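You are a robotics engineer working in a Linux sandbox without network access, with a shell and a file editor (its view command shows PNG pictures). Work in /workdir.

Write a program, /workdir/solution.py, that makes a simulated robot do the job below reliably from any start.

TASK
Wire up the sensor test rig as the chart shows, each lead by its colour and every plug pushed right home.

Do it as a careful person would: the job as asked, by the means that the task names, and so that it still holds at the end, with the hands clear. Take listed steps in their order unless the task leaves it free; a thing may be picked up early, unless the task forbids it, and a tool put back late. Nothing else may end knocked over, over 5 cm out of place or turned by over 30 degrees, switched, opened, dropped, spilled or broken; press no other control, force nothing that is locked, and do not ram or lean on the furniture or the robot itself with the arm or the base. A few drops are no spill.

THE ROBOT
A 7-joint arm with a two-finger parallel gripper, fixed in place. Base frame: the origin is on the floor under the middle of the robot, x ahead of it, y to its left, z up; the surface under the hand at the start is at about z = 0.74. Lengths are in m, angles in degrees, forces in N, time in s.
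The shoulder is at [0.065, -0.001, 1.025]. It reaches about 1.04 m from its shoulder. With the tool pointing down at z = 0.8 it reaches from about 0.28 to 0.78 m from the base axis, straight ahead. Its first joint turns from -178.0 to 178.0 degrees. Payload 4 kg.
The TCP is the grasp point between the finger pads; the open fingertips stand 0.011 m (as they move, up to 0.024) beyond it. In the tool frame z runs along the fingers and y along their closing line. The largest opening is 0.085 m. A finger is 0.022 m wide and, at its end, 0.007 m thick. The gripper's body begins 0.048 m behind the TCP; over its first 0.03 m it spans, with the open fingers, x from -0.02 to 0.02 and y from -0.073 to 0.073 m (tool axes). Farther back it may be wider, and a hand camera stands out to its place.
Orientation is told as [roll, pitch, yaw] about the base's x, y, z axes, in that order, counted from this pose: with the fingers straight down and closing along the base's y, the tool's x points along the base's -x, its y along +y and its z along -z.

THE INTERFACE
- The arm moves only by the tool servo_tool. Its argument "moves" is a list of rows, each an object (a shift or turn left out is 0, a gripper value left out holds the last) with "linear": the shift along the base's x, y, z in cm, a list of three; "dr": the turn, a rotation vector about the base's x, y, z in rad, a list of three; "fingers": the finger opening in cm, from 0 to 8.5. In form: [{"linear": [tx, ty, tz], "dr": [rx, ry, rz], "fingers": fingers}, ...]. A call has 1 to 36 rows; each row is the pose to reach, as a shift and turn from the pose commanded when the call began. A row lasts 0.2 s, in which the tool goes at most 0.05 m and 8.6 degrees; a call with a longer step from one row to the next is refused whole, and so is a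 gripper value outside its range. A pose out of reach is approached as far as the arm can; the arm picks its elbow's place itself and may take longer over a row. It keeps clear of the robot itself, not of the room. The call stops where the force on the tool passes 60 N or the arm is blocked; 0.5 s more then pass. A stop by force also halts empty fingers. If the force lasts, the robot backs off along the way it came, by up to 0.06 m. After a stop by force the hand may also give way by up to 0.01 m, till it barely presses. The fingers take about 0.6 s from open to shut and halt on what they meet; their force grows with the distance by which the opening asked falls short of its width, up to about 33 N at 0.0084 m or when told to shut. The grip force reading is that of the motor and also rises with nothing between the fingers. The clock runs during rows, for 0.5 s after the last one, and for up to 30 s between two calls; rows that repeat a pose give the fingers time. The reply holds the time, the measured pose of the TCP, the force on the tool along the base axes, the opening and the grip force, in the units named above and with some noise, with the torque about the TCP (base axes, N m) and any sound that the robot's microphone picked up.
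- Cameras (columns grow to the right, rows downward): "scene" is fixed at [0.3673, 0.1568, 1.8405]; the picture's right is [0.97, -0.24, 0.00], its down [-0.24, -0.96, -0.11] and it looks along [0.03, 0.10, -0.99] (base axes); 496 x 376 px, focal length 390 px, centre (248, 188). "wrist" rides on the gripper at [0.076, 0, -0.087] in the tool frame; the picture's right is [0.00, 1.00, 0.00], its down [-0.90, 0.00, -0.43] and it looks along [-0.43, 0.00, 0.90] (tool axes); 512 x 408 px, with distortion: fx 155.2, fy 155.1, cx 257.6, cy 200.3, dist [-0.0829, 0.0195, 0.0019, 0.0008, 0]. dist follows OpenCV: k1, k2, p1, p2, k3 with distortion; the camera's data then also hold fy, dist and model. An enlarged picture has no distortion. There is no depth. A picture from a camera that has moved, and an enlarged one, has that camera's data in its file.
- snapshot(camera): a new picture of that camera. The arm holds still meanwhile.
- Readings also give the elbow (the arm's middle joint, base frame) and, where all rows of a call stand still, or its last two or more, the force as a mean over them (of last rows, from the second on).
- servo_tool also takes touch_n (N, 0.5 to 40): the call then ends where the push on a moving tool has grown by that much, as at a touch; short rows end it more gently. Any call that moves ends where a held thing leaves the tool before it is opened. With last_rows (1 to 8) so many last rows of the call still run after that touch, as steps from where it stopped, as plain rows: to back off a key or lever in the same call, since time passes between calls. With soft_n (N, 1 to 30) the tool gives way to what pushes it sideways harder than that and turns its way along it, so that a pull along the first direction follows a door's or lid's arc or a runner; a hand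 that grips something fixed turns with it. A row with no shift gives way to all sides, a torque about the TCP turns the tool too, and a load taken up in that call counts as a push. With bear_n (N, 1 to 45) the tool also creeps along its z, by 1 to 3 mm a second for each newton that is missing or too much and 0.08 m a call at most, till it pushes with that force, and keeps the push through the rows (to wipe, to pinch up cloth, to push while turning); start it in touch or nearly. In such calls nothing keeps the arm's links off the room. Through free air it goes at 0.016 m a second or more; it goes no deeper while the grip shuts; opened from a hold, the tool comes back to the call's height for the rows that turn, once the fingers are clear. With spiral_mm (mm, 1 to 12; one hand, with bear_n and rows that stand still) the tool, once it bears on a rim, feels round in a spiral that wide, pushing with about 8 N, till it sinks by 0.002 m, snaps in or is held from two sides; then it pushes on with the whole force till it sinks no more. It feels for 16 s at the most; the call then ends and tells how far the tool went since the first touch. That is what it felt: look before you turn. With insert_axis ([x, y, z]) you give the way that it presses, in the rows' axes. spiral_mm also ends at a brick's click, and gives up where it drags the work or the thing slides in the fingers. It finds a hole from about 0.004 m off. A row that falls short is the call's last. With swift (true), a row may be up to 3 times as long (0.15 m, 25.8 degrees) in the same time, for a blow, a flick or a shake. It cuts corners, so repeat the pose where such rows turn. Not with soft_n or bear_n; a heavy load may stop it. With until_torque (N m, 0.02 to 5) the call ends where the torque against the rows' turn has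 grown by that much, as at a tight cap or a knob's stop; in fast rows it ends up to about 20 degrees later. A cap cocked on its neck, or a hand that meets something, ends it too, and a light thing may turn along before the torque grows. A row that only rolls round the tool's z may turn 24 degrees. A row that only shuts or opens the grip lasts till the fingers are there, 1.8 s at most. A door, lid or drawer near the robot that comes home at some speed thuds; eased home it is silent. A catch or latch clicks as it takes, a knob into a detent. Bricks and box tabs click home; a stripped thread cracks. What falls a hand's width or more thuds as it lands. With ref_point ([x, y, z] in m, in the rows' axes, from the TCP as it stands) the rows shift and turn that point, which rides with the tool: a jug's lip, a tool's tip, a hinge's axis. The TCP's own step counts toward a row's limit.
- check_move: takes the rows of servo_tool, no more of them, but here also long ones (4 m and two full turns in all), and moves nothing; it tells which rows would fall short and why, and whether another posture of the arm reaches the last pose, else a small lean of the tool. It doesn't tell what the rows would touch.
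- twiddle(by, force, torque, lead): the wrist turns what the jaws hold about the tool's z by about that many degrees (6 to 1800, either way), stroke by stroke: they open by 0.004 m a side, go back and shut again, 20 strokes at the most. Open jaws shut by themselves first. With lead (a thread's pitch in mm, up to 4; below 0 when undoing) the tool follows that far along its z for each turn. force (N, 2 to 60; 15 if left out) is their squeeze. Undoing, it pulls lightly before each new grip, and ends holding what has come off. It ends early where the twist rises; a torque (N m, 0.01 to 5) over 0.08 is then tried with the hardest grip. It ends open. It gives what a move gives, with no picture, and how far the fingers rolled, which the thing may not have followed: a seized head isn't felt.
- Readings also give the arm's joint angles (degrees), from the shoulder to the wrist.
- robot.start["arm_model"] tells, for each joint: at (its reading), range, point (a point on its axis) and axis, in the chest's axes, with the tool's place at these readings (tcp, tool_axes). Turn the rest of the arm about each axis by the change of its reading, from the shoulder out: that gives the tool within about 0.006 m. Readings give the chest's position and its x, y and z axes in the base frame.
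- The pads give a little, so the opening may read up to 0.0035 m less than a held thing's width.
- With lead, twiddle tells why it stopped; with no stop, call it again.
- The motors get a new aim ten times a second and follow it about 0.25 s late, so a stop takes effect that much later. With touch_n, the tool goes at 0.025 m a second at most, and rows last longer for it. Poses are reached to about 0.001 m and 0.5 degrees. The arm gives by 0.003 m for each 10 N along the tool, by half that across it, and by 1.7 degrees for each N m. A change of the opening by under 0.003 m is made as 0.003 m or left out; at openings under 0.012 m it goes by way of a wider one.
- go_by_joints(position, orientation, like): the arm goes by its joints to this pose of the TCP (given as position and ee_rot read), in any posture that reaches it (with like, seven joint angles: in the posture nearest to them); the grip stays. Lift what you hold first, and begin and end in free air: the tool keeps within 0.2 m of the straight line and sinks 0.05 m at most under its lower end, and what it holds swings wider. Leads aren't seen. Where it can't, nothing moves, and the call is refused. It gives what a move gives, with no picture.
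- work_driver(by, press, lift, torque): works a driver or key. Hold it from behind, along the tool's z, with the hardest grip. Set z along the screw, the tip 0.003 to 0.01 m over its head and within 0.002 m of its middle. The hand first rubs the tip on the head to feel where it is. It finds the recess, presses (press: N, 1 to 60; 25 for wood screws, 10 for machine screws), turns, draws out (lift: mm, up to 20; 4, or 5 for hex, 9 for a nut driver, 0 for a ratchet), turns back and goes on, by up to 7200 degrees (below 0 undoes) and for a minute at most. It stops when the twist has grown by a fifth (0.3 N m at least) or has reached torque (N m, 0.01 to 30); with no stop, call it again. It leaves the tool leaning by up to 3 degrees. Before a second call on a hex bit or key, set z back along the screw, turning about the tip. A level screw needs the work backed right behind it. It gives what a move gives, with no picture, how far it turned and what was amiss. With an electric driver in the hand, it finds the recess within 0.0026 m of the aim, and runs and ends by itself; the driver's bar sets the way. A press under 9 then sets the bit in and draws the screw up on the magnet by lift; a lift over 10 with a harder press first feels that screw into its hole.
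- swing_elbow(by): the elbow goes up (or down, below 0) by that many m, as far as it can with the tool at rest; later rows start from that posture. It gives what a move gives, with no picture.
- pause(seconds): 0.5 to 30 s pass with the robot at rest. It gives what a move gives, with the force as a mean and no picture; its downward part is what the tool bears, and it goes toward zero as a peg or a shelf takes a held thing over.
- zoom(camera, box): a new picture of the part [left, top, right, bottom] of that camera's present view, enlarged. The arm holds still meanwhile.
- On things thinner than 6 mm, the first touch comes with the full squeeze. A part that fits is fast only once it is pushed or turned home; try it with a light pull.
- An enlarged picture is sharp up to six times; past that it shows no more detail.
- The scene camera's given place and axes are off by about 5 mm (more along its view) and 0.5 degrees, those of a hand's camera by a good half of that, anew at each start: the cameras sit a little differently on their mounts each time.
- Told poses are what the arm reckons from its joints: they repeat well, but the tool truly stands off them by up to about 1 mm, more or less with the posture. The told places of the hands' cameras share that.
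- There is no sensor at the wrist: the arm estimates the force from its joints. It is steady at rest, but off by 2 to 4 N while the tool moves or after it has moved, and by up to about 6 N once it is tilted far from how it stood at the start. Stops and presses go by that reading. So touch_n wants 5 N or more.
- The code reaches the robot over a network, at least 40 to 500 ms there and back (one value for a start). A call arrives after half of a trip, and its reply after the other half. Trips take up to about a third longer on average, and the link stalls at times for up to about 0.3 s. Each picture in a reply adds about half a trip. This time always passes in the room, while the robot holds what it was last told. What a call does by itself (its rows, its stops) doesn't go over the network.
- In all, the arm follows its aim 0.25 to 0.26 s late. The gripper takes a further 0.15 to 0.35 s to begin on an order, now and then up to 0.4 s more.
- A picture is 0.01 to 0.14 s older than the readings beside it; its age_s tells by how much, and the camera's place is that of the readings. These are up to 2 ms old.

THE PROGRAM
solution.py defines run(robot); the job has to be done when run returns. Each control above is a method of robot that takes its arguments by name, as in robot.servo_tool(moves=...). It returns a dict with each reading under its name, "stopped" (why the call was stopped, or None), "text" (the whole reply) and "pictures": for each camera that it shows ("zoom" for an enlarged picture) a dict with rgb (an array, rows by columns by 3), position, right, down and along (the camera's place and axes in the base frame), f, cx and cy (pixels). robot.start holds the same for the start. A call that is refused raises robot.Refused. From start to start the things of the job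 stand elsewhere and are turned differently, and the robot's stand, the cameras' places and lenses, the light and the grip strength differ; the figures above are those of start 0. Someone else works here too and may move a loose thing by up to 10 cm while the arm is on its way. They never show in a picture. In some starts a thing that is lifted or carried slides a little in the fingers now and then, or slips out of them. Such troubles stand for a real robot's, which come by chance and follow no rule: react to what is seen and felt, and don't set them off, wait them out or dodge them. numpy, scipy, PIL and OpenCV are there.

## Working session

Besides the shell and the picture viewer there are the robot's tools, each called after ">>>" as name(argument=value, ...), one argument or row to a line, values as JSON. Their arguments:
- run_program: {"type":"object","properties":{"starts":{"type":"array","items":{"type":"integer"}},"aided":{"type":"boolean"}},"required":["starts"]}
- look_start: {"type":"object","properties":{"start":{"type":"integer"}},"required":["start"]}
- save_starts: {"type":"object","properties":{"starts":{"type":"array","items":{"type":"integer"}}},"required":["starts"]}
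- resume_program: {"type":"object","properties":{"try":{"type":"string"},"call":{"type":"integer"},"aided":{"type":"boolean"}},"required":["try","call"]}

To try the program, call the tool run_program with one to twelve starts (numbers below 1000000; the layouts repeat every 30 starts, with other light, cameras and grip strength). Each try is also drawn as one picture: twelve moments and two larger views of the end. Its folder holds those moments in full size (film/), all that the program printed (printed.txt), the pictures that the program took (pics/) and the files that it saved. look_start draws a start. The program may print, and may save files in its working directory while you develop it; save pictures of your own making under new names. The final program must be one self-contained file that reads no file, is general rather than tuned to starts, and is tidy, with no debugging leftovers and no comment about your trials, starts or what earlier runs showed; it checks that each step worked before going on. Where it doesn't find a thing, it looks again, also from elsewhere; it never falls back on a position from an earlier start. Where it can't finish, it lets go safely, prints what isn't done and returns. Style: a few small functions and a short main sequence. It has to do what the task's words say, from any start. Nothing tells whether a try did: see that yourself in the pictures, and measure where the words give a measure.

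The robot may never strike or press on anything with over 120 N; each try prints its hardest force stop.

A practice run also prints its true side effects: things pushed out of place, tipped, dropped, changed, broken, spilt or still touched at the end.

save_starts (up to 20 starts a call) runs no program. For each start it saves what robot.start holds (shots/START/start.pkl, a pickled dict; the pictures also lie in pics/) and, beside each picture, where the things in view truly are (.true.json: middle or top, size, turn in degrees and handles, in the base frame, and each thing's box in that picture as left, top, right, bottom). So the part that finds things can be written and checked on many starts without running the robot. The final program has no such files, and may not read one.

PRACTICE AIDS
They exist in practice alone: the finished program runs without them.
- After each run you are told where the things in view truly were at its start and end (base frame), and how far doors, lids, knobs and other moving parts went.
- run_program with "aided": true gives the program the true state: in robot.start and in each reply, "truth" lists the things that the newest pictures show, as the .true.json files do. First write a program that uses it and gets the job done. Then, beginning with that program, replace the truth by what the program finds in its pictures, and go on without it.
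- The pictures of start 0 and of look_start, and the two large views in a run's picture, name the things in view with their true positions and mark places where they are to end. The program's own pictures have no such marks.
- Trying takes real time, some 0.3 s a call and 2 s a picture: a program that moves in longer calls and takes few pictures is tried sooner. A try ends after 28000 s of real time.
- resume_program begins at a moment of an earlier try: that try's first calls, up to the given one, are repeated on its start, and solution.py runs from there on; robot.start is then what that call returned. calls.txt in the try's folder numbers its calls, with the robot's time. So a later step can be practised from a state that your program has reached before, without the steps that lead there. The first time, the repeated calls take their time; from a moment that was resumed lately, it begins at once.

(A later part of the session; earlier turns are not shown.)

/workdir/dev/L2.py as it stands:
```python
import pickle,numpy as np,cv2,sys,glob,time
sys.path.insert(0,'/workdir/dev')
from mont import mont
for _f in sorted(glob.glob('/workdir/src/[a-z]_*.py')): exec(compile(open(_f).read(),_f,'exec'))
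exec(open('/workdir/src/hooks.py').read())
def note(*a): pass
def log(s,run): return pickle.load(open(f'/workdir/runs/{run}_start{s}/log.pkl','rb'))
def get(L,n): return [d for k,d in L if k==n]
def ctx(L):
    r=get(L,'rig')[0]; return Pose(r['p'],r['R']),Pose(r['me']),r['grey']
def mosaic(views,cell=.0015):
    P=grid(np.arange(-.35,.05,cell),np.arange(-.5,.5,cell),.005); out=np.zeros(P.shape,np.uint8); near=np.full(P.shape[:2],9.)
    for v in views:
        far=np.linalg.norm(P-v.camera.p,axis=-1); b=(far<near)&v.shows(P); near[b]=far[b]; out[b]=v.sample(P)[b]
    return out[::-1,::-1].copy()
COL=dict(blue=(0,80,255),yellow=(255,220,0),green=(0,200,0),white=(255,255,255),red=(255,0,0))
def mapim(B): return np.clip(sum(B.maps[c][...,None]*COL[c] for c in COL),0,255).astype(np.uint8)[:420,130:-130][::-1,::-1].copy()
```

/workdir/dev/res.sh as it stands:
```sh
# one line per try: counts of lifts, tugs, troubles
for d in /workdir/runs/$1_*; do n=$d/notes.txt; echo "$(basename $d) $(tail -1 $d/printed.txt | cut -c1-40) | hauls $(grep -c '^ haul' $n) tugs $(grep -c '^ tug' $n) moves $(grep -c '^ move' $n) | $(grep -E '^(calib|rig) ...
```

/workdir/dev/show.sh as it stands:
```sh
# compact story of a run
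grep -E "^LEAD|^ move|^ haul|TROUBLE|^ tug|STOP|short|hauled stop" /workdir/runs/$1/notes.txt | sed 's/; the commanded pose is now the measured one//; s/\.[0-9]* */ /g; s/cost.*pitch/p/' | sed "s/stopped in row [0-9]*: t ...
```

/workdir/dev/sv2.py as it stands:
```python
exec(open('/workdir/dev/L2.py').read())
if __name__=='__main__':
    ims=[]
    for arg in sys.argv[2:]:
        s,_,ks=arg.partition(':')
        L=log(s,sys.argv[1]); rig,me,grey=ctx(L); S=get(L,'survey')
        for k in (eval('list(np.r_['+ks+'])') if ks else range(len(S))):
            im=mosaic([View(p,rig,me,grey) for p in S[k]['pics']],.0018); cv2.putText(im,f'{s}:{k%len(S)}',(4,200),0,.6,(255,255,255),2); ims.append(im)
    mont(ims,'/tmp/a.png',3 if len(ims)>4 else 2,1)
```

>>> run_program(
  starts=[70,79,20,21,22,23,24,25,26,27,28,29],
  aided=false,
)

```text
start 70: the program ran to its end; ended at 3181 s after 1199 calls; force stops 0; side effects: none; picture: runs/033_start70/film.png
truly, at the start (base frame, m): blue lead middle [0.376, -0.317, 0.743]; blue plug middle [0.486, -0.258, 0.744], turned -87.0 degrees; blue plug middle [0.492, -0.362, 0.744], turned -87.0 degrees; yellow lead middle [0.339, 0.126, 0.743]; yellow plug middle [0.403, 0.235, 0.746], turned -55.0 degrees; yellow plug middle [0.463, 0.15, 0.746], turned -55.0 degrees; green lead middle [0.373, -0.142, 0.744]; green plug middle [0.479, -0.075, 0.746], turned -82.0 degrees; green plug middle [0.495, -0.178, 0.746], turned -82.0 degrees; white lead middle [0.364, -0.056, 0.743]; white plug middle [0.486, -0.03, 0.744], turned -103.0 degrees; white plug middle [0.462, -0.132, 0.744], turned -103.0 degrees; red lead middle [0.263, -0.325, 0.743]; red plug middle [0.383, -0.29, 0.746], turned -97.0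 degrees; red plug middle [0.368, -0.392, 0.745], turned -98.0 degrees
truly, at the end (base frame, m): blue lead middle [0.417, 0.055, 0.765]; blue plug middle [0.521, 0.155, 0.783], turned -90.0 degrees; blue plug middle [0.521, -0.045, 0.782], turned -90.0 degrees; yellow lead middle [0.413, -0.012, 0.761]; yellow plug middle [0.524, 0.055, 0.782], turned -90.0 degrees; yellow plug middle [0.524, -0.085, 0.782], turned -90.0 degrees; green lead middle [0.406, -0.238, 0.756]; green plug middle [0.524, -0.125, 0.782], turned -90.0 degrees; green plug middle [0.479, -0.388, 0.746], turned -123.0 degrees; white lead middle [0.418, -0.263, 0.762]; white plug middle [0.521, -0.165, 0.782], turned -90.0 degrees; white plug middle [0.521, -0.363, 0.782], turned -90.0 degrees; red lead middle [0.426, -0.327, 0.761]; red plug middle [0.521, -0.205, 0.782], turned -90.0 degrees; red plug middle [0.521, -0.45, 0.782], turned -90.0 degrees; parcel tape roll middle [0.53, -0.82, 0.764], turned 90.0 degrees
Not done: RADIO

start 79: the program ran to its end; ended at 1721 s after 549 calls; force stops 0; side effects: none; picture: runs/033_start79/film.png
truly, at the start (base frame, m): blue lead middle [0.426, -0.005, 0.741]; blue plug middle [0.42, 0.117, 0.746], turned -24.0 degrees; blue plug middle [0.517, 0.08, 0.744], turned -22.0 degrees; yellow lead middle [0.293, 0.309, 0.743]; yellow plug middle [0.361, 0.415, 0.746], turned -57.0 degrees; yellow plug middle [0.418, 0.328, 0.746], turned -57.0 degrees; green lead middle [0.426, 0.117, 0.744]; green plug middle [0.47, 0.236, 0.746], turned -45.0 degrees; green plug middle [0.543, 0.162, 0.746], turned -45.0 degrees; white lead middle [0.374, 0.102, 0.745]; white plug middle [0.383, 0.227, 0.744], turned -28.0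 degrees; white plug middle [0.473, 0.176, 0.744], turned -30.0 degrees; red lead middle [0.586, -0.084, 0.743]; red plug middle [0.551, 0.036, 0.745], turned -8.0 degrees; red plug middle [0.654, 0.021, 0.745], turned -8.0 degrees
truly, at the end (base frame, m): blue lead middle [0.326, 0.335, 0.763]; blue plug middle [0.33, 0.478, 0.782], turned -45.0 degrees; blue plug middle [0.471, 0.337, 0.782], turned -45.0 degrees; yellow lead middle [0.372, 0.284, 0.761]; yellow plug middle [0.402, 0.409, 0.782], turned -45.0 degrees; yellow plug middle [0.501, 0.31, 0.782], turned -45.0 degrees; green lead middle [0.511, 0.147, 0.759]; green plug middle [0.53, 0.282, 0.782], turned -45.0 degrees; green plug middle [0.643, 0.169, 0.781], turned -45.0 degrees; white lead middle [0.553, 0.107, 0.764]; white plug middle [0.556, 0.252, 0.782], turned -45.0 degrees; white plug middle [0.696, 0.112, 0.782], turned -45.0 degrees; red lead middle [0.603, 0.069, 0.761]; red plug middle [0.584, 0.224, 0.782], turned -45.0 degrees; red plug middle [0.757, 0.05, 0.782], turned -45.0 degrees; parcel tape roll middle [1.025, -0.205, 0.764], turned 135.0 degrees
All ten plugs are home.

start 20: the program ran to its end; ended at 1301 s after 461 calls; force stops 0; side effects: none; picture: runs/033_start20/film.png
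truly, at the start (base frame, m): blue lead middle [0.515, 0.06, 0.744]; blue plug middle [0.536, 0.183, 0.744], turned -34.0 degrees; blue plug middle [0.621, 0.124, 0.744], turned -34.0 degrees; yellow lead middle [0.252, 0.264, 0.743]; yellow plug middle [0.32, 0.37, 0.746], turned -57.0 degrees; yellow plug middle [0.376, 0.282, 0.746], turned -58.0 degrees; green lead middle [0.479, 0.12, 0.743]; green plug middle [0.524, 0.239, 0.746], turned -45.0 degrees; green plug middle [0.597, 0.165, 0.746], turned -45.0 degrees; white lead middle [0.387, 0.239, 0.743]; white plug middle [0.416, 0.36, 0.744], turned -38.0 degrees; white plug middle [0.498, 0.297, 0.744], turned -38.0 degrees; red lead middle [0.611, -0.08, 0.743]; red plug middle [0.701, 0.006, 0.745], turned -71.0 degrees; red plug middle [0.735, -0.092, 0.745], turned -71.0 degrees
truly, at the end (base frame, m): blue lead middle [0.399, 0.333, 0.763]; blue plug middle [0.4, 0.478, 0.782], turned -45.0 degrees; blue plug middle [0.542, 0.336, 0.782], turned -45.0 degrees; yellow lead middle [0.447, 0.28, 0.761]; yellow plug middle [0.473, 0.41, 0.782], turned -45.0 degrees; yellow plug middle [0.572, 0.31, 0.782], turned -45.0 degrees; green lead middle [0.58, 0.149, 0.759]; green plug middle [0.6, 0.282, 0.782], turned -45.0 degrees; green plug middle [0.713, 0.169, 0.781], turned -45.0 degrees; white lead middle [0.623, 0.108, 0.762]; white plug middle [0.627, 0.252, 0.782], turned -45.0 degrees; white plug middle [0.767, 0.112, 0.782], turned -45.0 degrees; red lead middle [0.674, 0.069, 0.761]; red plug middle [0.655, 0.224, 0.782], turned -45.0 degrees; red plug middle [0.828, 0.05, 0.782], turned -45.0 degrees; parcel tape roll middle [1.096, -0.205, 0.764], turned 135.0 degrees
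All ten plugs are home.

start 21: the program ran to its end; ended at 1622 s after 548 calls; force stops 0; side effects: none; picture: runs/033_start21/film.png
truly, at the start (base frame, m): blue lead middle [0.276, -0.319, 0.744]; blue plug middle [0.374, -0.242, 0.744], turned -75.0 degrees; blue plug middle [0.398, -0.342, 0.744], turned -77.0 degrees; yellow lead middle [0.29, -0.025, 0.744]; yellow plug middle [0.396, 0.043, 0.746], turned -81.0 degrees; yellow plug middle [0.411, -0.06, 0.746], turned -81.0 degrees; green lead middle [0.345, -0.279, 0.743]; green plug middle [0.454, -0.214, 0.746], turned -84.0 degrees; green plug middle [0.465, -0.318, 0.746], turned -84.0 degrees; white lead middle [0.389, -0.096, 0.743]; white plug middle [0.499, -0.038, 0.744], turned -87.0 degrees; white plug middle [0.504, -0.142, 0.744], turned -88.0 degrees; red lead middle [0.403, -0.641, 0.743]; red plug middle [0.474, -0.539, 0.745], turned -59.0 degrees; red plug middle [0.527, -0.628, 0.745], turned -59.0 degrees
truly, at the end (base frame, m): blue lead middle [0.418, -0.044, 0.762]; blue plug middle [0.521, 0.055, 0.782], turned -90.0 degrees; blue plug middle [0.521, -0.145, 0.782], turned -90.0 degrees; yellow lead middle [0.415, -0.116, 0.76]; yellow plug middle [0.524, -0.045, 0.782], turned -90.0 degrees; yellow plug middle [0.524, -0.185, 0.782], turned -90.0 degrees; green lead middle [0.415, -0.307, 0.76]; green plug middle [0.524, -0.225, 0.782], turned -90.0 degrees; green plug middle [0.524, -0.385, 0.782], turned -90.0 degrees; white lead middle [0.416, -0.364, 0.765]; white plug middle [0.521, -0.265, 0.783], turned -90.0 degrees; white plug middle [0.519, -0.463, 0.783], turned -91.0 degrees; red lead middle [0.425, -0.427, 0.763]; red plug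 middle [0.521, -0.305, 0.782], turned -90.0 degrees; red plug middle [0.521, -0.55, 0.782], turned -90.0 degrees; parcel tape roll middle [0.53, -0.92, 0.764], turned 90.0 degrees
All ten plugs are home.

start 22: the program ran to its end; ended at 1690 s after 565 calls; force stops 0; side effects: none; picture: runs/033_start22/film.png
truly, at the start (base frame, m): blue lead middle [0.475, 0.092, 0.743]; blue plug middle [0.452, 0.214, 0.744], turned -18.0 degrees; blue plug middle [0.554, 0.188, 0.744], turned -14.0 degrees; yellow lead middle [0.297, 0.359, 0.743]; yellow plug middle [0.327, 0.481, 0.746], turned -38.0 degrees; yellow plug middle [0.409, 0.417, 0.746], turned -38.0 degrees; green lead middle [0.399, 0.172, 0.744]; green plug middle [0.422, 0.305, 0.746], turned -30.0 degrees; green plug middle [0.503, 0.229, 0.746], turned -31.0 degrees; white lead middle [0.343, 0.316, 0.743]; white plug middle [0.351, 0.441, 0.744], turned -28.0 degrees; white plug middle [0.442, 0.39, 0.744], turned -29.0 degrees; red lead middle [0.601, 0.077, 0.743]; red plug middle [0.649, 0.192, 0.745], turned -47.0 degrees; red plug middle [0.72, 0.116, 0.745], turned -47.0 degrees
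truly, at the end (base frame, m): blue lead middle [0.327, 0.405, 0.764]; blue plug middle [0.329, 0.549, 0.782], turned -45.0 degrees; blue plug middle [0.471, 0.407, 0.782], turned -45.0 degrees; yellow lead middle [0.371, 0.356, 0.76]; yellow plug middle [0.402, 0.48, 0.782], turned -45.0 degrees; yellow plug middle [0.501, 0.381, 0.782], turned -45.0 degrees; green lead middle [0.509, 0.219, 0.761]; green plug middle [0.53, 0.353, 0.782], turned -45.0 degrees; green plug middle [0.643, 0.24, 0.782], turned -45.0 degrees; white lead middle [0.552, 0.179, 0.764]; white plug middle [0.556, 0.323, 0.782], turned -45.0 degrees; white plug middle [0.696, 0.182, 0.783], turned -46.0 degrees; red lead middle [0.603, 0.14, 0.763]; red plug middle [0.584, 0.294, 0.782], turned -45.0 degrees; red plug middle [0.757, 0.121, 0.782], turned -45.0 degrees; parcel tape roll middle [1.025, -0.134, 0.764], turned 135.0 degrees
All ten plugs are home.

start 23: the program ran to its end; ended at 1394 s after 497 calls; force stops 0; side effects: none; picture: runs/033_start23/film.png
truly, at the start (base frame, m): blue lead middle [0.443, 0.132, 0.743]; blue plug middle [0.474, 0.252, 0.744], turned -33.0 degrees; blue plug middle [0.556, 0.188, 0.744], turned -39.0 degrees; yellow lead middle [0.207, 0.466, 0.743]; yellow plug middle [0.252, 0.584, 0.746], turned -45.0 degrees; yellow plug middle [0.325, 0.51, 0.746], turned -45.0 degrees; green lead middle [0.443, 0.157, 0.744]; green plug middle [0.433, 0.277, 0.746], turned -26.0 degrees; green plug middle [0.536, 0.251, 0.746], turned -22.0 degrees; white lead middle [0.317, 0.299, 0.743]; white plug middle [0.353, 0.418, 0.744], turned -42.0 degrees; white plug middle [0.431, 0.349, 0.744], turned -42.0 degrees; red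 lead middle [0.561, 0.047, 0.743]; red plug middle [0.604, 0.164, 0.745], turned -45.0 degrees; red plug middle [0.678, 0.091, 0.745], turned -45.0 degrees
truly, at the end (base frame, m): blue lead middle [0.326, 0.406, 0.763]; blue plug middle [0.329, 0.549, 0.782], turned -45.0 degrees; blue plug middle [0.471, 0.407, 0.782], turned -45.0 degrees; yellow lead middle [0.372, 0.354, 0.761]; yellow plug middle [0.402, 0.48, 0.782], turned -45.0 degrees; yellow plug middle [0.501, 0.381, 0.782], turned -45.0 degrees; green lead middle [0.511, 0.217, 0.761]; green plug middle [0.53, 0.353, 0.782], turned -45.0 degrees; green plug middle [0.643, 0.24, 0.782], turned -45.0 degrees; white lead middle [0.552, 0.18, 0.761]; white plug middle [0.556, 0.322, 0.782], turned -45.0 degrees; white plug middle [0.696, 0.182, 0.782], turned -45.0 degrees; red lead middle [0.602, 0.139, 0.765]; red plug middle [0.584, 0.294, 0.783], turned -45.0 degrees; red plug middle [0.757, 0.121, 0.781], turned -45.0 degrees; parcel tape roll middle [1.025, -0.134, 0.764], turned 135.0 degrees
All ten plugs are home.

start 24: the program ran to its end; ended at 1498 s after 521 calls; force stops 0; side effects: none; picture: runs/033_start24/film.png
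truly, at the start (base frame, m): blue lead middle [0.526, 0.066, 0.743]; blue plug middle [0.577, 0.178, 0.744], turned -50.0 degrees; blue plug middle [0.646, 0.1, 0.744], turned -48.0 degrees; yellow lead middle [0.263, 0.346, 0.743]; yellow plug middle [0.369, 0.413, 0.746], turned -82.0 degrees; yellow plug middle [0.384, 0.31, 0.746], turned -82.0 degrees; green lead middle [0.492, 0.096, 0.744]; green plug middle [0.548, 0.209, 0.746], turned -50.0 degrees; green plug middle [0.614, 0.129, 0.746], turned -52.0 degrees; white lead middle [0.361, 0.045, 0.74]; white plug middle [0.43, 0.147, 0.744], turned -59.0 degrees; white plug middle [0.485, 0.059, 0.746], turned -60.0 degrees; red lead middle [0.709, -0.099, 0.743]; red plug middle [0.776, 0.006, 0.745], turned -57.0 degrees; red plug middle [0.832, -0.082, 0.745], turned -57.0 degrees
truly, at the end (base frame, m): blue lead middle [0.398, 0.263, 0.764]; blue plug middle [0.4, 0.407, 0.782], turned -45.0 degrees; blue plug middle [0.542, 0.266, 0.782], turned -45.0 degrees; yellow lead middle [0.446, 0.209, 0.761]; yellow plug middle [0.473, 0.339, 0.782], turned -45.0 degrees; yellow plug middle [0.572, 0.24, 0.782], turned -45.0 degrees; green lead middle [0.58, 0.079, 0.759]; green plug middle [0.6, 0.211, 0.782], turned -45.0 degrees; green plug middle [0.714, 0.098, 0.782], turned -45.0 degrees; white lead middle [0.623, 0.038, 0.762]; white plug middle [0.627, 0.181, 0.782], turned -44.0 degrees; white plug middle [0.767, 0.041, 0.782], turned -45.0 degrees; red lead middle [0.673, -0.002, 0.765]; red plug middle [0.655, 0.153, 0.782], turned -45.0 degrees; red plug middle [0.828, -0.02, 0.782], turned -45.0 degrees; wiring chart middle [0.833, 0.308, 0.873], turned -57.0 degrees
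All ten plugs are home.

start 25: the program ran to its end; ended at 2050 s after 657 calls; force stops 0; side effects: none; picture: runs/033_start25/film.png
truly, at the start (base frame, m): blue lead middle [0.402, 0.155, 0.741]; blue plug middle [0.467, 0.274, 0.744], turned -52.0 degrees; blue plug middle [0.523, 0.159, 0.745], turned -59.0 degrees; yellow lead middle [0.19, 0.378, 0.742]; yellow plug middle [0.226, 0.5, 0.746], turned -36.0 degrees; yellow plug middle [0.301, 0.433, 0.746], turned -42.0 degrees; green lead middle [0.536, 0.166, 0.743]; green plug middle [0.574, 0.286, 0.746], turned -42.0 degrees; green plug middle [0.653, 0.216, 0.746], turned -43.0 degrees; white lead middle [0.301, 0.326, 0.743]; white plug middle [0.366, 0.432, 0.744], turned -53.0 degrees; white plug middle [0.424, 0.346, 0.744], turned -57.0 degrees; red lead middle [0.696, 0.044, 0.743]; red plug middle [0.696, 0.169, 0.745], turned -25.0 degrees; red plug middle [0.791, 0.125, 0.745], turned -25.0 degrees
truly, at the end (base frame, m): blue lead middle [0.362, 0.44, 0.763]; blue plug middle [0.365, 0.584, 0.782], turned -45.0 degrees; blue plug middle [0.506, 0.443, 0.782], turned -45.0 degrees; yellow lead middle [0.409, 0.388, 0.761]; yellow plug middle [0.438, 0.516, 0.782], turned -45.0 degrees; yellow plug middle [0.537, 0.416, 0.782], turned -45.0 degrees; green lead middle [0.546, 0.251, 0.76]; green plug middle [0.565, 0.387, 0.782], turned -42.0 degrees; green plug middle [0.677, 0.275, 0.782], turned -48.0 degrees; white lead middle [0.584, 0.217, 0.761]; white plug middle [0.591, 0.358, 0.781], turned -45.0 degrees; white plug middle [0.73, 0.218, 0.782], turned -49.0 degrees; red lead middle [0.638, 0.175, 0.763]; red plug middle [0.62, 0.33, 0.782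], turned -45.0 degrees; red plug middle [0.793, 0.156, 0.782], turned -45.0 degrees; parcel tape roll middle [1.061, -0.099, 0.764], turned 135.0 degrees
All ten plugs are home.

start 26: the program ran to its end; ended at 1589 s after 539 calls; force stops 0; side effects: none; picture: runs/033_start26/film.png
truly, at the start (base frame, m): blue lead middle [0.531, 0.069, 0.745]; blue plug middle [0.546, 0.198, 0.744], turned -31.0 degrees; blue plug middle [0.631, 0.134, 0.744], turned -26.0 degrees; yellow lead middle [0.179, 0.306, 0.741]; yellow plug middle [0.272, 0.391, 0.746], turned -72.0 degrees; yellow plug middle [0.304, 0.292, 0.746], turned -72.0 degrees; green lead middle [0.575, 0.061, 0.743]; green plug middle [0.603, 0.183, 0.746], turned -37.0 degrees; green plug middle [0.686, 0.12, 0.746], turned -37.0 degrees; white lead middle [0.487, 0.17, 0.743]; white plug middle [0.502, 0.292, 0.744], turned -30.0 degrees; white plug middle [0.592, 0.24, 0.744], turned -30.0 degrees; red lead middle [0.768, -0.106, 0.743]; red plug middle [0.762, 0.019, 0.745], turned -22.0 degrees; red plug middle [0.859, -0.02, 0.745], turned -22.0 degrees
truly, at the end (base frame, m): blue lead middle [0.398, 0.334, 0.764]; blue plug middle [0.4, 0.478, 0.782], turned -45.0 degrees; blue plug middle [0.542, 0.337, 0.782], turned -45.0 degrees; yellow lead middle [0.442, 0.284, 0.761]; yellow plug middle [0.473, 0.41, 0.782], turned -45.0 degrees; yellow plug middle [0.572, 0.31, 0.782], turned -45.0 degrees; green lead middle [0.582, 0.146, 0.761]; green plug middle [0.6, 0.282, 0.782], turned -45.0 degrees; green plug middle [0.714, 0.169, 0.782], turned -45.0 degrees; white lead middle [0.624, 0.109, 0.761]; white plug middle [0.627, 0.252, 0.782], turned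 -45.0 degrees; white plug middle [0.767, 0.112, 0.782], turned -45.0 degrees; red lead middle [0.673, 0.069, 0.764]; red plug middle [0.655, 0.223, 0.783], turned -45.0 degrees; red plug middle [0.828, 0.05, 0.782], turned -45.0 degrees; parcel tape roll middle [1.096, -0.205, 0.764], turned 135.0 degrees
All ten plugs are home.

start 27: the program ran to its end; ended at 1791 s after 577 calls; force stops 0; side effects: none; picture: runs/033_start27/film.png
truly, at the start (base frame, m): blue lead middle [0.281, -0.191, 0.742]; blue plug middle [0.362, -0.097, 0.744], turned -65.0 degrees; blue plug middle [0.406, -0.191, 0.744], turned -65.0 degrees; yellow lead middle [0.351, 0.26, 0.743]; yellow plug middle [0.476, 0.253, 0.746], turned -118.0 degrees; yellow plug middle [0.428, 0.161, 0.746], turned -118.0 degrees; green lead middle [0.367, -0.056, 0.746]; green plug middle [0.474, 0.006, 0.746], turned -84.0 degrees; green plug middle [0.484, -0.097, 0.746], turned -84.0 degrees; white lead middle [0.287, 0.057, 0.742]; white plug middle [0.406, 0.093, 0.744], turned -98.0 degrees; white plug middle [0.391, -0.01, 0.744], turned -98.0 degrees; red lead middle [0.329, -0.417, 0.743]; red plug middle [0.45, -0.388, 0.745], turned -101.0 degrees; red plug middle [0.43, -0.49, 0.745], turned -101.0 degrees
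truly, at the end (base frame, m): blue lead middle [0.417, 0.104, 0.764]; blue plug middle [0.521, 0.205, 0.782], turned -90.0 degrees; blue plug middle [0.521, 0.005, 0.782], turned -90.0 degrees; yellow lead middle [0.413, 0.038, 0.761]; yellow plug middle [0.524, 0.105, 0.782], turned -90.0 degrees; yellow plug middle [0.524, -0.035, 0.782], turned -90.0 degrees; green lead middle [0.416, -0.157, 0.762]; green plug middle [0.524, -0.075, 0.782], turned -90.0 degrees; green plug middle [0.524, -0.235, 0.782], turned -90.0 degrees; white lead middle [0.418, -0.214, 0.761]; white plug middle [0.521, -0.115, 0.782], turned -90.0 degrees; white plug middle [0.521, -0.313, 0.782], turned -90.0 degrees; red lead middle [0.424, -0.277, 0.766]; red plug middle [0.521, -0.155, 0.783], turned -90.0 degrees; red plug middle [0.521, -0.4, 0.782], turned -90.0 degrees; parcel tape roll middle [0.53, -0.77, 0.764], turned 90.0 degrees
All ten plugs are home.

start 28: the program ran to its end; ended at 1314 s after 460 calls; force stops 0; side effects: none; picture: runs/033_start28/film.png
truly, at the start (base frame, m): blue lead middle [0.528, 0.08, 0.743]; blue plug middle [0.549, 0.202, 0.744], turned -35.0 degrees; blue plug middle [0.635, 0.143, 0.744], turned -35.0 degrees; yellow lead middle [0.286, 0.316, 0.743]; yellow plug middle [0.314, 0.429, 0.746], turned -30.0 degrees; yellow plug middle [0.404, 0.377, 0.746], turned -30.0 degrees; green lead middle [0.367, 0.189, 0.744]; green plug middle [0.432, 0.303, 0.746], turned -63.0 degrees; green plug middle [0.48, 0.211, 0.746], turned -63.0 degrees; white lead middle [0.323, 0.101, 0.742]; white plug middle [0.312, 0.225, 0.744], turned -20.0 degrees; white plug middle [0.41, 0.19, 0.744], turned -20.0 degrees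; red lead middle [0.669, -0.069, 0.743]; red plug middle [0.639, 0.053, 0.745], turned -11.0 degrees; red plug middle [0.742, 0.033, 0.745], turned -11.0 degrees
truly, at the end (base frame, m): blue lead middle [0.292, 0.369, 0.764]; blue plug middle [0.294, 0.514, 0.782], turned -45.0 degrees; blue plug middle [0.435, 0.372, 0.782], turned -45.0 degrees; yellow lead middle [0.327, 0.331, 0.761]; yellow plug middle [0.367, 0.445, 0.782], turned -45.0 degrees; yellow plug middle [0.466, 0.346, 0.782], turned -45.0 degrees; green lead middle [0.487, 0.174, 0.763]; green plug middle [0.494, 0.317, 0.782], turned -45.0 degrees; green plug middle [0.607, 0.204, 0.782], turned -45.0 degrees; white lead middle [0.515, 0.147, 0.761]; white plug middle [0.52, 0.287, 0.782], turned -45.0 degrees; white plug middle [0.661, 0.147, 0.782], turned -45.0 degrees; red lead middle [0.567, 0.104, 0.765]; red plug middle [0.549, 0.259, 0.782], turned -45.0 degrees; red plug middle [0.722, 0.086, 0.782], turned -45.0 degrees; parcel tape roll middle [0.99, -0.17, 0.764], turned 135.0 degrees
All ten plugs are home.

start 29: the program ran to its end; ended at 2305 s after 729 calls; force stops 0; side effects: none; picture: runs/033_start29/film.png
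truly, at the start (base frame, m): blue lead middle [0.462, 0.146, 0.743]; blue plug middle [0.517, 0.258, 0.744], turned -51.0 degrees; blue plug middle [0.582, 0.177, 0.744], turned -51.0 degrees; yellow lead middle [0.183, 0.319, 0.744]; yellow plug middle [0.183, 0.447, 0.746], turned -23.0 degrees; yellow plug middle [0.277, 0.401, 0.746], turned -24.0 degrees; green lead middle [0.33, 0.292, 0.746]; green plug middle [0.377, 0.407, 0.746], turned -46.0 degrees; green plug middle [0.448, 0.332, 0.746], turned -47.0 degrees; white lead middle [0.23, 0.249, 0.743]; white plug middle [0.304, 0.35, 0.745], turned -56.0 degrees; white plug middle [0.353, 0.259, 0.744], turned -63.0 degrees; red lead middle [0.472, 0.014, 0.743]; red plug middle [0.464, 0.138, 0.746], turned -21.0 degrees; red plug middle [0.561, 0.101, 0.745], turned -21.0 degrees
truly, at the end (base frame, m): blue lead middle [0.256, 0.406, 0.761]; blue plug middle [0.259, 0.549, 0.782], turned -45.0 degrees; blue plug middle [0.4, 0.407, 0.782], turned -45.0 degrees; yellow lead middle [0.377, 0.348, 0.775]; yellow plug middle [0.331, 0.478, 0.782], turned -41.0 degrees; yellow plug middle [0.431, 0.381, 0.782], turned -45.0 degrees; green lead middle [0.439, 0.22, 0.764]; green plug middle [0.459, 0.353, 0.782], turned -45.0 degrees; green plug middle [0.572, 0.24, 0.782], turned -45.0 degrees; white lead middle [0.471, 0.199, 0.759]; white plug middle [0.485, 0.322, 0.782], turned -46.0 degrees; white plug middle [0.625, 0.182, 0.782], turned -45.0 degrees; red lead middle [0.532, 0.14, 0.76]; red plug middle [0.514, 0.294, 0.782], turned -45.0 degrees; red plug middle [0.687, 0.121, 0.782], turned -46.0 degrees; parcel tape roll middle [0.955, -0.134, 0.764], turned 135.0 degrees
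All ten plugs are home.
```

```bash
cd /workdir; sh dev/res.sh 033
```

```text
033_start20 All ten plugs are home. | hauls 3 tugs 0 moves 12 | 2.12 10  z 740.07 | 
033_start21 All ten plugs are home. | hauls 5 tugs 0 moves 14 | 2.18 10  z 740.84 | 
033_start22 All ten plugs are home. | hauls 8 tugs 0 moves 12 | 2.20 10  z 740.64 | 
033_start23 All ten plugs are home. | hauls 5 tugs 0 moves 12 | 1.738 10  z 739.88 | 
033_start24 All ten plugs are home. | hauls 5 tugs 0 moves 13 | 2.192 10  z 739.95 | 
033_start25 All ten plugs are home. | hauls 5 tugs 3 moves 19 | 2.002 10  z 740.33 |  2 the lead could not be taken all the way;
033_start26 All ten plugs are home. | hauls 4 tugs 0 moves 13 | 2.174 10  z 739.73 | 
033_start27 All ten plugs are home. | hauls 5 tugs 0 moves 15 | 1.955 10  z 740.19 | 
033_start28 All ten plugs are home. | hauls 3 tugs 0 moves 12 | 2.071 10  z 739.09 | 
033_start29 All ten plugs are home. | hauls 7 tugs 1 moves 16 | 2.155 10  z 739.95 |  1 something is in the way of the fingers at the yellow plug;
033_start70 Not done: RADIO | hauls 3 tugs 0 moves 15 | 2.135 10  z 739.97 |  49 the green lead can't be reached;
033_start79 All ten plugs are home. | hauls 4 tugs 0 moves 15 | 2.313 10  z 740.91 | 
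```

```bash
cd /workdir; sh dev/show.sh 033_start70 40; for s in 21 25 29; do echo; echo == $s; sh dev/show.sh 033_start$s; echo; grep seat runs/033_start$s/notes.txt | tail -10; done
```

```text
      1 
      1 LEAD green True -0  | haul [-232 -22 ] 89 -> [-265 -400 ] 90 t 132  |
      1 LEAD red True 0  | move red [-137 -165 ] -5 -> [-45 -50 ] p 15 t 188  |
      1 LEAD blue True 0  | haul [-226 -182 ] 71 -> [-265 460 ] 90 t 263  |
      1 LEAD green True -0  | move green [-106 -335 ] 0 -> [ -45 -380 ] p 15 t 356  |
      1 LEAD red False None | move red [-43 -50 ] 0 -> DC IN p 15 t 406  |
      1 LEAD red False None | move red [-154 -273 ] -40 -> BATTERY p 15 t 485  |
      1 LEAD white False None | move white [-57 -7 ] -10 -> [ -45 -190 ] p 15 t 567  |
      1 LEAD white False None | move white [-31 96 ] 30 -> USB 2 p 15 t 645  |
      1 LEAD white False None | move white [ -43 -192 ] -20 -> RECEIVER p 15 t 727  |
      1 LEAD green False 0  | move green [ -43 -380 ] 0 -> [ -45 -160 ] p 15 t 805  |
      1 LEAD green False None | move green [-106 -434 ] -35 -> [ -45 -270 ] p 15 t 886  |
      1 LEAD green False None | move green [ -45 -157 ] 15 -> LAN 2 p 15 t 964  |
     13 LEAD green False None | TROUBLE the green lead can't be reached |
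      1 LEAD yellow False None | move yellow [-61 280 ] 35 -> [-45 100 ] p 15 t 1434  |
      1 LEAD yellow False None | move yellow [-124 365 ] 40 -> SCANNER p 15 t 1511  |
      1 LEAD yellow False None | move yellow [-44 99 ] -10 -> LAN 1 p 15 t 1595  |
      1 LEAD blue False 0  | haul [-263 445 ] 107 -> [-265 280 ] 90 t 1673  |
      1 LEAD blue False None | move blue [-74 235 ] 5 -> USB 1 p 15 t 1742  |
      1 LEAD blue False None | move blue [-71 322 ] 30 -> CAMERA p 15 t 1823  |
     36 LEAD green False None | TROUBLE the green lead can't be reached |

== 21
      1 
      1 LEAD blue True 0  | move blue [-146 -14 ] 15 -> [-45 150 ] p 0 t 135  |
      1 LEAD blue True 0  | haul [-240 64 ] 66 -> [-235 360 ] 90 t 213  |
      1 LEAD green False None | move green [-68 10 ] 0 -> LAN 2 p 15 t 285  |
      1 LEAD green False None | move green [-56 -92 ] 0 -> RADIO p 15 t 343  |
      1 LEAD red False -0  | move red [ -47 -308 ] 30 -> [ -45 -120 ] p 15 t 421  |
      1 LEAD red False -0  | haul [-171 -263 ] 109 -> [-265 -260 ] 90 t 499  |
      1 LEAD red False None | move red [ -72 -342 ] -15 -> BATTERY p 15 t 570  |
      1 LEAD red False None | move red [-100 -189 ] -10 -> DC IN p 15 t 647  |
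      1 LEAD yellow True 0  | move yellow [-130 267 ] 5 -> [-45 440 ] p 5 t 728  |
      1 LEAD yellow True 0  | haul [-226 365 ] 58 -> [-265 460 ] 90 t 786  |
      1 LEAD white False -0  | haul [-212 129 ] 78 -> [-265 -240 ] 90 t 854  |
      1 LEAD white False None | move white [ -89 -253 ] 20 -> RECEIVER p 15 t 909  |
      1 LEAD white False None | move white [ -92 -178 ] -5 -> USB 2 p 15 t 990  |
      1 LEAD yellow False 0  | haul [-278 434 ] 101 -> [-235 100 ] 90 t 1076  |
      1 LEAD yellow False None | move yellow [-73 58 ] 15 -> LAN 1 p 15 t 1167  |
      1 LEAD yellow False None | move yellow [-82 144 ] -15 -> SCANNER p 15 t 1244  |
      1 LEAD blue False None | move blue [-57 298 ] 0 -> [-45 110 ] p 15 t 1320  |
      1 LEAD blue False None | move blue [-53 397 ] 35 -> CAMERA p 15 t 1397  |
      1 LEAD blue False None | move blue [-42 105 ] -20 -> USB 1 p 15 t 1478  |

  seat CAMERA 0.79 [ 0.28 -0.48  0.  ]
  seat SCANNER 0.78 [ 0.47 -0.47  0.  ]
  seat USB 1 0.78 [ 0.96 -0.44  0.  ]
  seat LAN 1 0.78 [0.8 0.  0. ]
  seat LAN 2 0.81 [ 0.97 -0.21  0.  ]
  seat USB 2 0.9 [0.43 0.21 0.  ]
  seat DC IN 0.83 [ 0.6  -0.23  0.  ]
  seat RADIO 0.81 [ 0.66 -0.16  0.  ]
  seat RECEIVER 0.87 [-0.69 -0.16  0.  ]
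  seat BATTERY 0.86 [ 0.24 -0.27  0.  ]

== 25
      1 
      1 LEAD blue True 0  | move blue [-148 -13 ] -5 -> [-45 100 ] p 15 t 125  |
      1 LEAD blue True 0  | move blue [-188 -138 ] -50 -> [-45 50 ] p 15 t 203  |
      1 LEAD green False None | move green [ -59 -184 ] 0 -> RADIO p 15 t 287  |
      1 LEAD green False None | move green [-65 -79 ] 0 -> LAN 2 p 15 t 349  |
      1 LEAD red False None | move red [ -23 -341 ] 20 -> BATTERY p 15 t 433  |
      1 LEAD red False None | move red [ -60 -243 ] 20 -> DC IN p 15 t 515  |
      1 LEAD blue True 0  | move blue [-46 100 ] 0 -> [-45 330 ] p 15 t 604  |
      1 LEAD blue True 0  | move blue [-47 49 ] -15 -> [-45 290 ] p 15 t 668  |
      1 LEAD white False -0  | move white [-117 91 ] -5 -> [-45 -50 ] p 15 t 751  |
      1 LEAD white False None | move white [-103 175 ] 25 -> [-45 40 ] p 15 t 810  |
      1 LEAD white False None | move white [-45 -50 ] -5 -> RECEIVER p 15 t 869  |
      1 LEAD white False None | tug white [-42 40 ] 0 0 | haul [-178 -104 ] 99 -> [-248 -112 ] 99 t 937  |  hauled TOUCH 0 [ 1 -1 -1 ] [-196 -108 53 ] | TROUBLE the lead could not be taken all the way |
      1 LEAD white False None | tug white [-47 35 ] 0 0 | haul [-183 -89 ] 88 -> [-253 -96 ] 88 t 1009  |  hauled TOUCH 0 [ 3 -1 0 ] [-200 -91 50 ] | TROUBLE the lead could not be taken all the way |
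      1 LEAD white False None | tug white [-50 38 ] 0 25 | haul [-71 25 ] 30 -> [-141 18 ] 30 t 1081  |
      1 LEAD white False None | move white [-122 37 ] 55 -> USB 2 p 15 t 1170  |
      1 LEAD blue True -0  | haul [-233 233 ] 85 -> [-265 -40 ] 90 t 1232  |
      1 LEAD yellow False None | move yellow [-156 220 ] 5 -> [-45 60 ] p 15 t 1310  |
      1 LEAD yellow False None | move yellow [-161 323 ] 45 -> SCANNER p 15 t 1371  |
      1 LEAD yellow False None | move yellow [-44 60 ] -5 -> LAN 1 p 15 t 1463  |
      1 LEAD blue False None | move blue [-80 -34 ] -10 -> [-70 210 ] p 0 t 1544  |
      1 LEAD blue False None | move blue [-83 -79 ] -35 -> USB 1 p 15 t 1627  |  STOP stopped in row 3: it sank and bears again, or is held from two sides [-0 0 0 ] 1685  |  STOP stopped in row 22: the arm was blocked [-0 0 0 ] 1696  |
      1 LEAD blue False 0  | haul [-226 79 ] 100 -> [-265 260 ] 90 t 1733  |
      1 LEAD blue False None | move blue [-85 302 ] -15 -> CAMERA p 15 t 1806  |
      1 LEAD blue False None | move blue [-91 212 ] 15 -> USB 1 p 15 t 1888  |

  seat CAMERA 0.74 [1.45 0.2  0.  ]
  seat SCANNER 0.73 [0.87 0.24 0.  ]
  seat USB 1 0.74 [1.32 0.03 0.  ]
  seat LAN 1 0.75 [ 0.67 -0.36  0.  ]
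  seat LAN 2 0.79 [-0.35 -0.38  0.  ]
  seat USB 2 0.81 [-0.33 -0.4   0.  ]
  seat DC IN 0.81 [ 0.67 -0.43  0.  ]
  seat RADIO 0.76 [0.03 0.14 0.  ]
  seat RECEIVER 0.89 [-0.23  0.26  0.  ]
  seat BATTERY 0.85 [ 0.22 -0.23  0.  ]

== 29
      1 
      1 LEAD blue True 0  | haul [-224 -138 ] 76 -> [-265 360 ] 90 t 185  |
      1 LEAD red False None | move red [-101 -248 ] 25 -> BATTERY p 15 t 323  |
      1 LEAD red False None | move red [ -97 -172 ] 20 -> DC IN p 15 t 467  |
      1 LEAD green True -0  | haul [-211 56 ] 78 -> [-265 -320 ] 90 t 611  |
      1 LEAD green True -0  | haul [-277 -318 ] 87 -> [-265 -320 ] 90 t 688  |
      1 LEAD green True -0  | haul [-278 -315 ] 86 -> [-265 -320 ] 90 t 761  |
      1 LEAD green True -0  | haul [-288 -300 ] 73 -> [-265 -320 ] 90 t 835  |
      1 LEAD green True -0  | haul [-287 -300 ] 60 -> [-265 -320 ] 90 t 908  |
      1 LEAD white False None | move white [-136 5 ] -15 -> [ -45 -170 ] p 15 t 981  |
      1 LEAD white False None | move white [-104 105 ] 0 -> USB 2 p 15 t 1061  |
      1 LEAD white False None | move white [ -55 -173 ] -30 -> RECEIVER p 15 t 1146  |
      1 LEAD white False None | move white [ -22 -237 ] -25 -> RECEIVER p 15 t 1264  |
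      1 LEAD green False None | move green [ -96 -271 ] -10 -> [ -45 -120 ] p 0 t 1346  |
      1 LEAD green False None | move green [ -72 -373 ] -30 -> [ -45 -170 ] p 15 t 1424  |
      1 LEAD green False None | move green [ -47 -117 ] 20 -> LAN 2 p 15 t 1505  |
      1 LEAD green False None | move green [ -44 -169 ] -15 -> RADIO p 15 t 1609  |
      1 LEAD yellow False None | move yellow [-156 191 ] 80 -> SCANNER p 15 t 1674  |
      1 LEAD yellow False None | move yellow [-104 125 ] 100 -> LAN 1 p 15 t 1775  | TROUBLE something is in the way of the fingers at the yellow plug |
      1 LEAD yellow False None | tug yellow [-105 126 ] 0 0 | haul [-92 68 ] 99 -> [-162 42 ] 99 t 1833  |
      1 LEAD yellow False None | move yellow [-167 94 ] 110 -> LAN 1 p 15 t 1899  |
      1 LEAD blue False None | move blue [-81 357 ] 25 -> [-95 120 ] p 15 t 1984  |
      1 LEAD blue False None | move blue [-96 408 ] 35 -> CAMERA p 15 t 2065  |
      1 LEAD blue False None | move blue [-95 112 ] -30 -> USB 1 p 15 t 2149  |

  seat CAMERA 0.72 [ 0.86 -0.16  0.  ]
  seat SCANNER 0.77 [-1.34 -0.56  0.  ]
  seat USB 1 0.75 [ 1.07 -0.26  0.  ]
  seat LAN 1 0.79 [0.22 0.13 0.  ]
  seat LAN 2 0.76 [ 0.52 -0.03  0.  ]
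  seat USB 2 0.86 [ 0.02 -0.03  0.  ]
  seat DC IN 0.83 [ 0.21 -0.08  0.  ]
  seat RADIO 0.75 [1.17 0.37 0.  ]
  seat RECEIVER 0.84 [0.87 0.35 0.  ]
  seat BATTERY 0.87 [0.46 0.42 0.  ]
```

View /workdir/runs/033_start25/film.png

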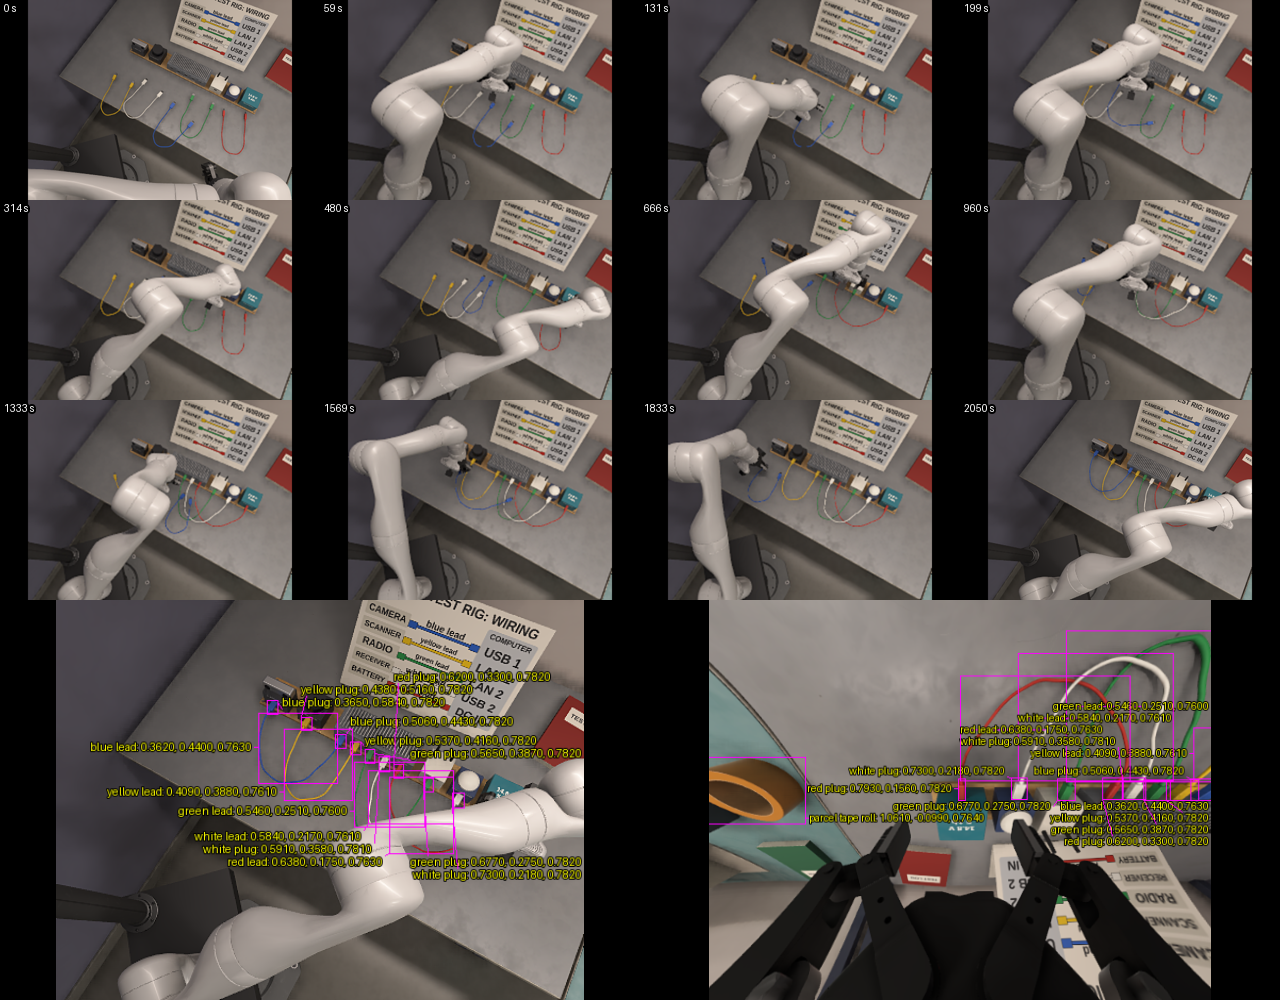

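```bash
cd /workdir; f(){ grep -nE "^ move|push|seat $2|inhand|TROUBLE|^ haul" runs/033_start$1/notes.txt | sed 's/stopped in row [0-9]*: the force on the tool changed.*got/TOUCH/' | grep -A5 -E -- "-> $2" | cut -c1-150; grep "seat $2" runs/033_start$1/notes.txt; echo; }; f 21 RECEIVER; f 29 SCANNER; f 29 RECEIVER; f 25 "LAN 2"; f 25 RADIO; f 25 RECEIVER; f 25 "USB 1"
```

```text
106: move white [ -89.84 -253.21] 20 -> RECEIVER cost -9.9 pitch 15 t 909.0
111:  inhand 0.51 [ 0.   -0.   -0.15] -0.0 hole [ 0.   -0.12 -0.48]
112:  push TOUCH None -3.1 [-0.8  2.6 -0.1]
113:  push TOUCH None -0.6 [-2.3  3.6  0.4]
114:  seat RECEIVER 0.91 [-0.14 -0.24  0.  ]
117: move white [ -92.05 -178.22] -5 -> USB 2 cost -9.8 pitch 15 t 990.1
  seat RECEIVER 0.91 [-0.14 -0.24  0.  ]
  seat RECEIVER 0.87 [-0.69 -0.16  0.  ]

170: move yellow [-156.76  191.7 ] 80 -> SCANNER cost -9.9 pitch 15 t 1674.3
175:  inhand 0.75 [ 2.24  0.   -0.54] 3.7 hole [0.   0.12 0.12]
176:  push TOUCH snap -0.3 [ 3.68 -0.28 -2.6 ]
177:  seat SCANNER 0.67 [ 0.05 -0.03  0.  ]
180: move yellow [-104.24  125.7 ] 100 -> LAN 1 cost -9.9 pitch 15 t 1775.8
183: TROUBLE something is in the way of the fingers at the yellow plug
  seat SCANNER 0.67 [ 0.05 -0.03  0.  ]
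  seat SCANNER 0.77 [-1.34 -0.56  0.  ]

103: move white [ -55.88 -173.  ] -30 -> RECEIVER cost -9.8 pitch 15 t 1146.9
108:  inhand 0.45 [-0.   -0.    0.53] -0.0 hole [0.   0.36 0.  ]
109:  push TOUCH None -3.4 [-0.99  1.55  1.  ]
110:  push TOUCH None -2.6 [-1.91  2.33  2.8 ]
111:  push None None -1.9 [-34.09   7.18  13.8 ]
112:  seat RECEIVER 0.79 [-4.76  1.08  0.  ]
--
119: move white [ -22.31 -237.92] -25 -> RECEIVER cost -9.8 pitch 15 t 1264.8
124:  inhand 0.55 [ 0.   -0.    1.34] 0.0 hole [ 0.    0.36 -0.36]
125:  push TOUCH snap 0.6 [-2.48  1.62  0.7 ]
126:  seat RECEIVER 0.82 [0.78 0.19 0.  ]
130: move green [ -96.3  -271.24] -10 -> [ -45. -120.] cost -0.6 pitch 0 t 1346.4
139: move green [ -72.83 -373.45] -30 -> [ -45. -170.] cost -1.9 pitch 15 t 1424.4
  seat RECEIVER 0.44 [0.1 0.8 0. ]
  seat RECEIVER 0.43 [0.04 0.69 0.  ]
  seat RECEIVER 0.44 [0.16 0.76 0.  ]
  seat RECEIVER 0.42 [0.36 0.82 0.  ]
  seat RECEIVER 0.79 [-4.76  1.08  0.  ]
  seat RECEIVER 0.41 [0.42 0.29 0.  ]
  seat RECEIVER 0.82 [0.78 0.19 0.  ]
  seat RECEIVER 0.84 [0.87 0.35 0.  ]

37: move green [-65.1 -79. ] 0 -> LAN 2 cost -9.8 pitch 15 t 349.0
42:  inhand 0.77 [ 0.49 -0.   -0.87] 1.0 hole [ 0.   -0.12  0.24]
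43:  push TOUCH snap 1.4 [-2.33 -0.35 -0.3 ]
44:  seat LAN 2 0.77 [0.79 0.06 0.  ]
48: move red [ -23.31 -341.38] 20 -> BATTERY cost -9.9 pitch 15 t 433.1
53:  inhand 0.72 [ 0.48 -0.    0.25] 1.5 hole [ 0.   -0.12  0.  ]
  seat LAN 2 0.77 [0.79 0.06 0.  ]
  seat LAN 2 0.79 [-0.35 -0.38  0.  ]

27: move green [ -59.1 -184. ] 0 -> RADIO cost -9.9 pitch 15 t 287.1
32:  inhand 0.75 [ 0.73  0.   -0.31] 0.2 hole [0.   0.   0.12]
33:  push TOUCH snap 0.7 [-2.05 -0.35  0.7 ]
34:  seat RADIO 0.78 [ 0.9  -0.25  0.  ]
37: move green [-65.1 -79. ] 0 -> LAN 2 cost -9.8 pitch 15 t 349.0
42:  inhand 0.77 [ 0.49 -0.   -0.87] 1.0 hole [ 0.   -0.12  0.24]
  seat RADIO 0.78 [ 0.9  -0.25  0.  ]
  seat RADIO 0.76 [0.03 0.14 0.  ]

105: move white [-45.05 -50.22] -5 -> RECEIVER cost -9.7 pitch 15 t 869.4
110:  inhand 0.46 [ 0.   -0.    0.26] 0.0 hole [ 0.   -0.24  0.12]
111:  push TOUCH snap 1.3 [-1.84  0.14 -0.8 ]
112:  seat RECEIVER 0.86 [ 0.54 -0.27  0.  ]
116: haul [-178.88 -104.1 ] 99 -> [-248.88 -112.1 ] 99 t 937.7
120: TROUBLE the lead could not be taken all the way
  seat RECEIVER 0.86 [ 0.54 -0.27  0.  ]
  seat RECEIVER 0.89 [-0.23  0.26  0.  ]

195: move blue [-83.53 -79.03] -35 -> USB 1 cost -9.8 pitch 15 t 1627.8
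200:  inhand 0.57 [ 1.36 -0.   -1.13] -5.7 hole [ 0.   -0.12  0.36]
201:  push TOUCH None -5.1 [-4.46 -2.19  0.3 ]
203:  push stopped in row 3: it sank and bears again, or is held from two sides; the commanded pose is now the measured one None -4.8 [-2.76 -0.35  0.
204:  push None None -3.4 [-29.56   1.71  11.2 ]
206:  push stopped in row 22: the arm was blocked; the commanded pose is now the measured one None -3.0 [-5.66 -0.28  1.3 ]
--
228: move blue [-91.48 212.62] 15 -> USB 1 cost -9.8 pitch 15 t 1888.3
233:  inhand 0.78 [ 0.26 -0.    0.4 ] 0.7 hole [ 0.   -0.12  0.12]
234:  push TOUCH snap 0.7 [-1.06 -0.35 -1.  ]
235:  seat USB 1 0.76 [ 1.37 -0.14  0.  ]
239:  seat USB 1 0.74 [1.32 0.03 0.  ]
  seat USB 1 0.03 [-7.63 -0.8   0.  ]
  seat USB 1 0.76 [ 1.37 -0.14  0.  ]
  seat USB 1 0.74 [1.32 0.03 0.  ]
```

```bash
cd /workdir; python dev/sv2.py 033 70:0:15; cat runs/033_start70/notes.txt | grep -n -A3 -B12 -m1 TROUBLE | cut -c1-170
```

```text
108-above {} 0 0 ('green', 'yellow', 'blue')
109-LEAD green False None
110- move green [ -45.54 -157.66] 15 -> LAN 2 cost -9.7 pitch 15 t 964.2
111-  hover 0.87 [ -46.6   38.5   -5.2  104.   -18.7   30.8 -106.7]
112-  down None [-0.2 -0.8  0. ] [ 0.1 -0.9 -0.5]
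113-  grip 0.0141 [ 0.2 -1.5  0.4]
114-  carried None 0.0141 [-0.6 -2.5 -0.5] [0.48 0.64 0.16] [ -17.7   32.3    2.9  120.   -26.4   15.3 -135.1]
115-  inhand 0.75 [ 2.8  -0.   -0.68] 1.3 hole [0.   0.   0.24]
116-  push stopped in row 28: the force on the tool changed by as much as was asked; the commanded pose now lies on the row's line, as far along as the tool got snap -0.6
117-  seat LAN 2 0.79 [0.62 0.14 0.  ]
118-loose [] b0.98(-89,509,-10) b0.97(-55,440,10) y0.92(-61,280,35) y0.87(-123,364,35) g0.96(-46,-268,-35)
119-LEAD green False None
120: TROUBLE the green lead can't be reached
121-loose [] b0.98(-89,510,-10) b0.97(-55,440,10) y0.91(-62,280,35) y0.87(-122,365,35) g0.96(-46,-268,-35)
122-LEAD green False None
123- TROUBLE the green lead can't be reached
```

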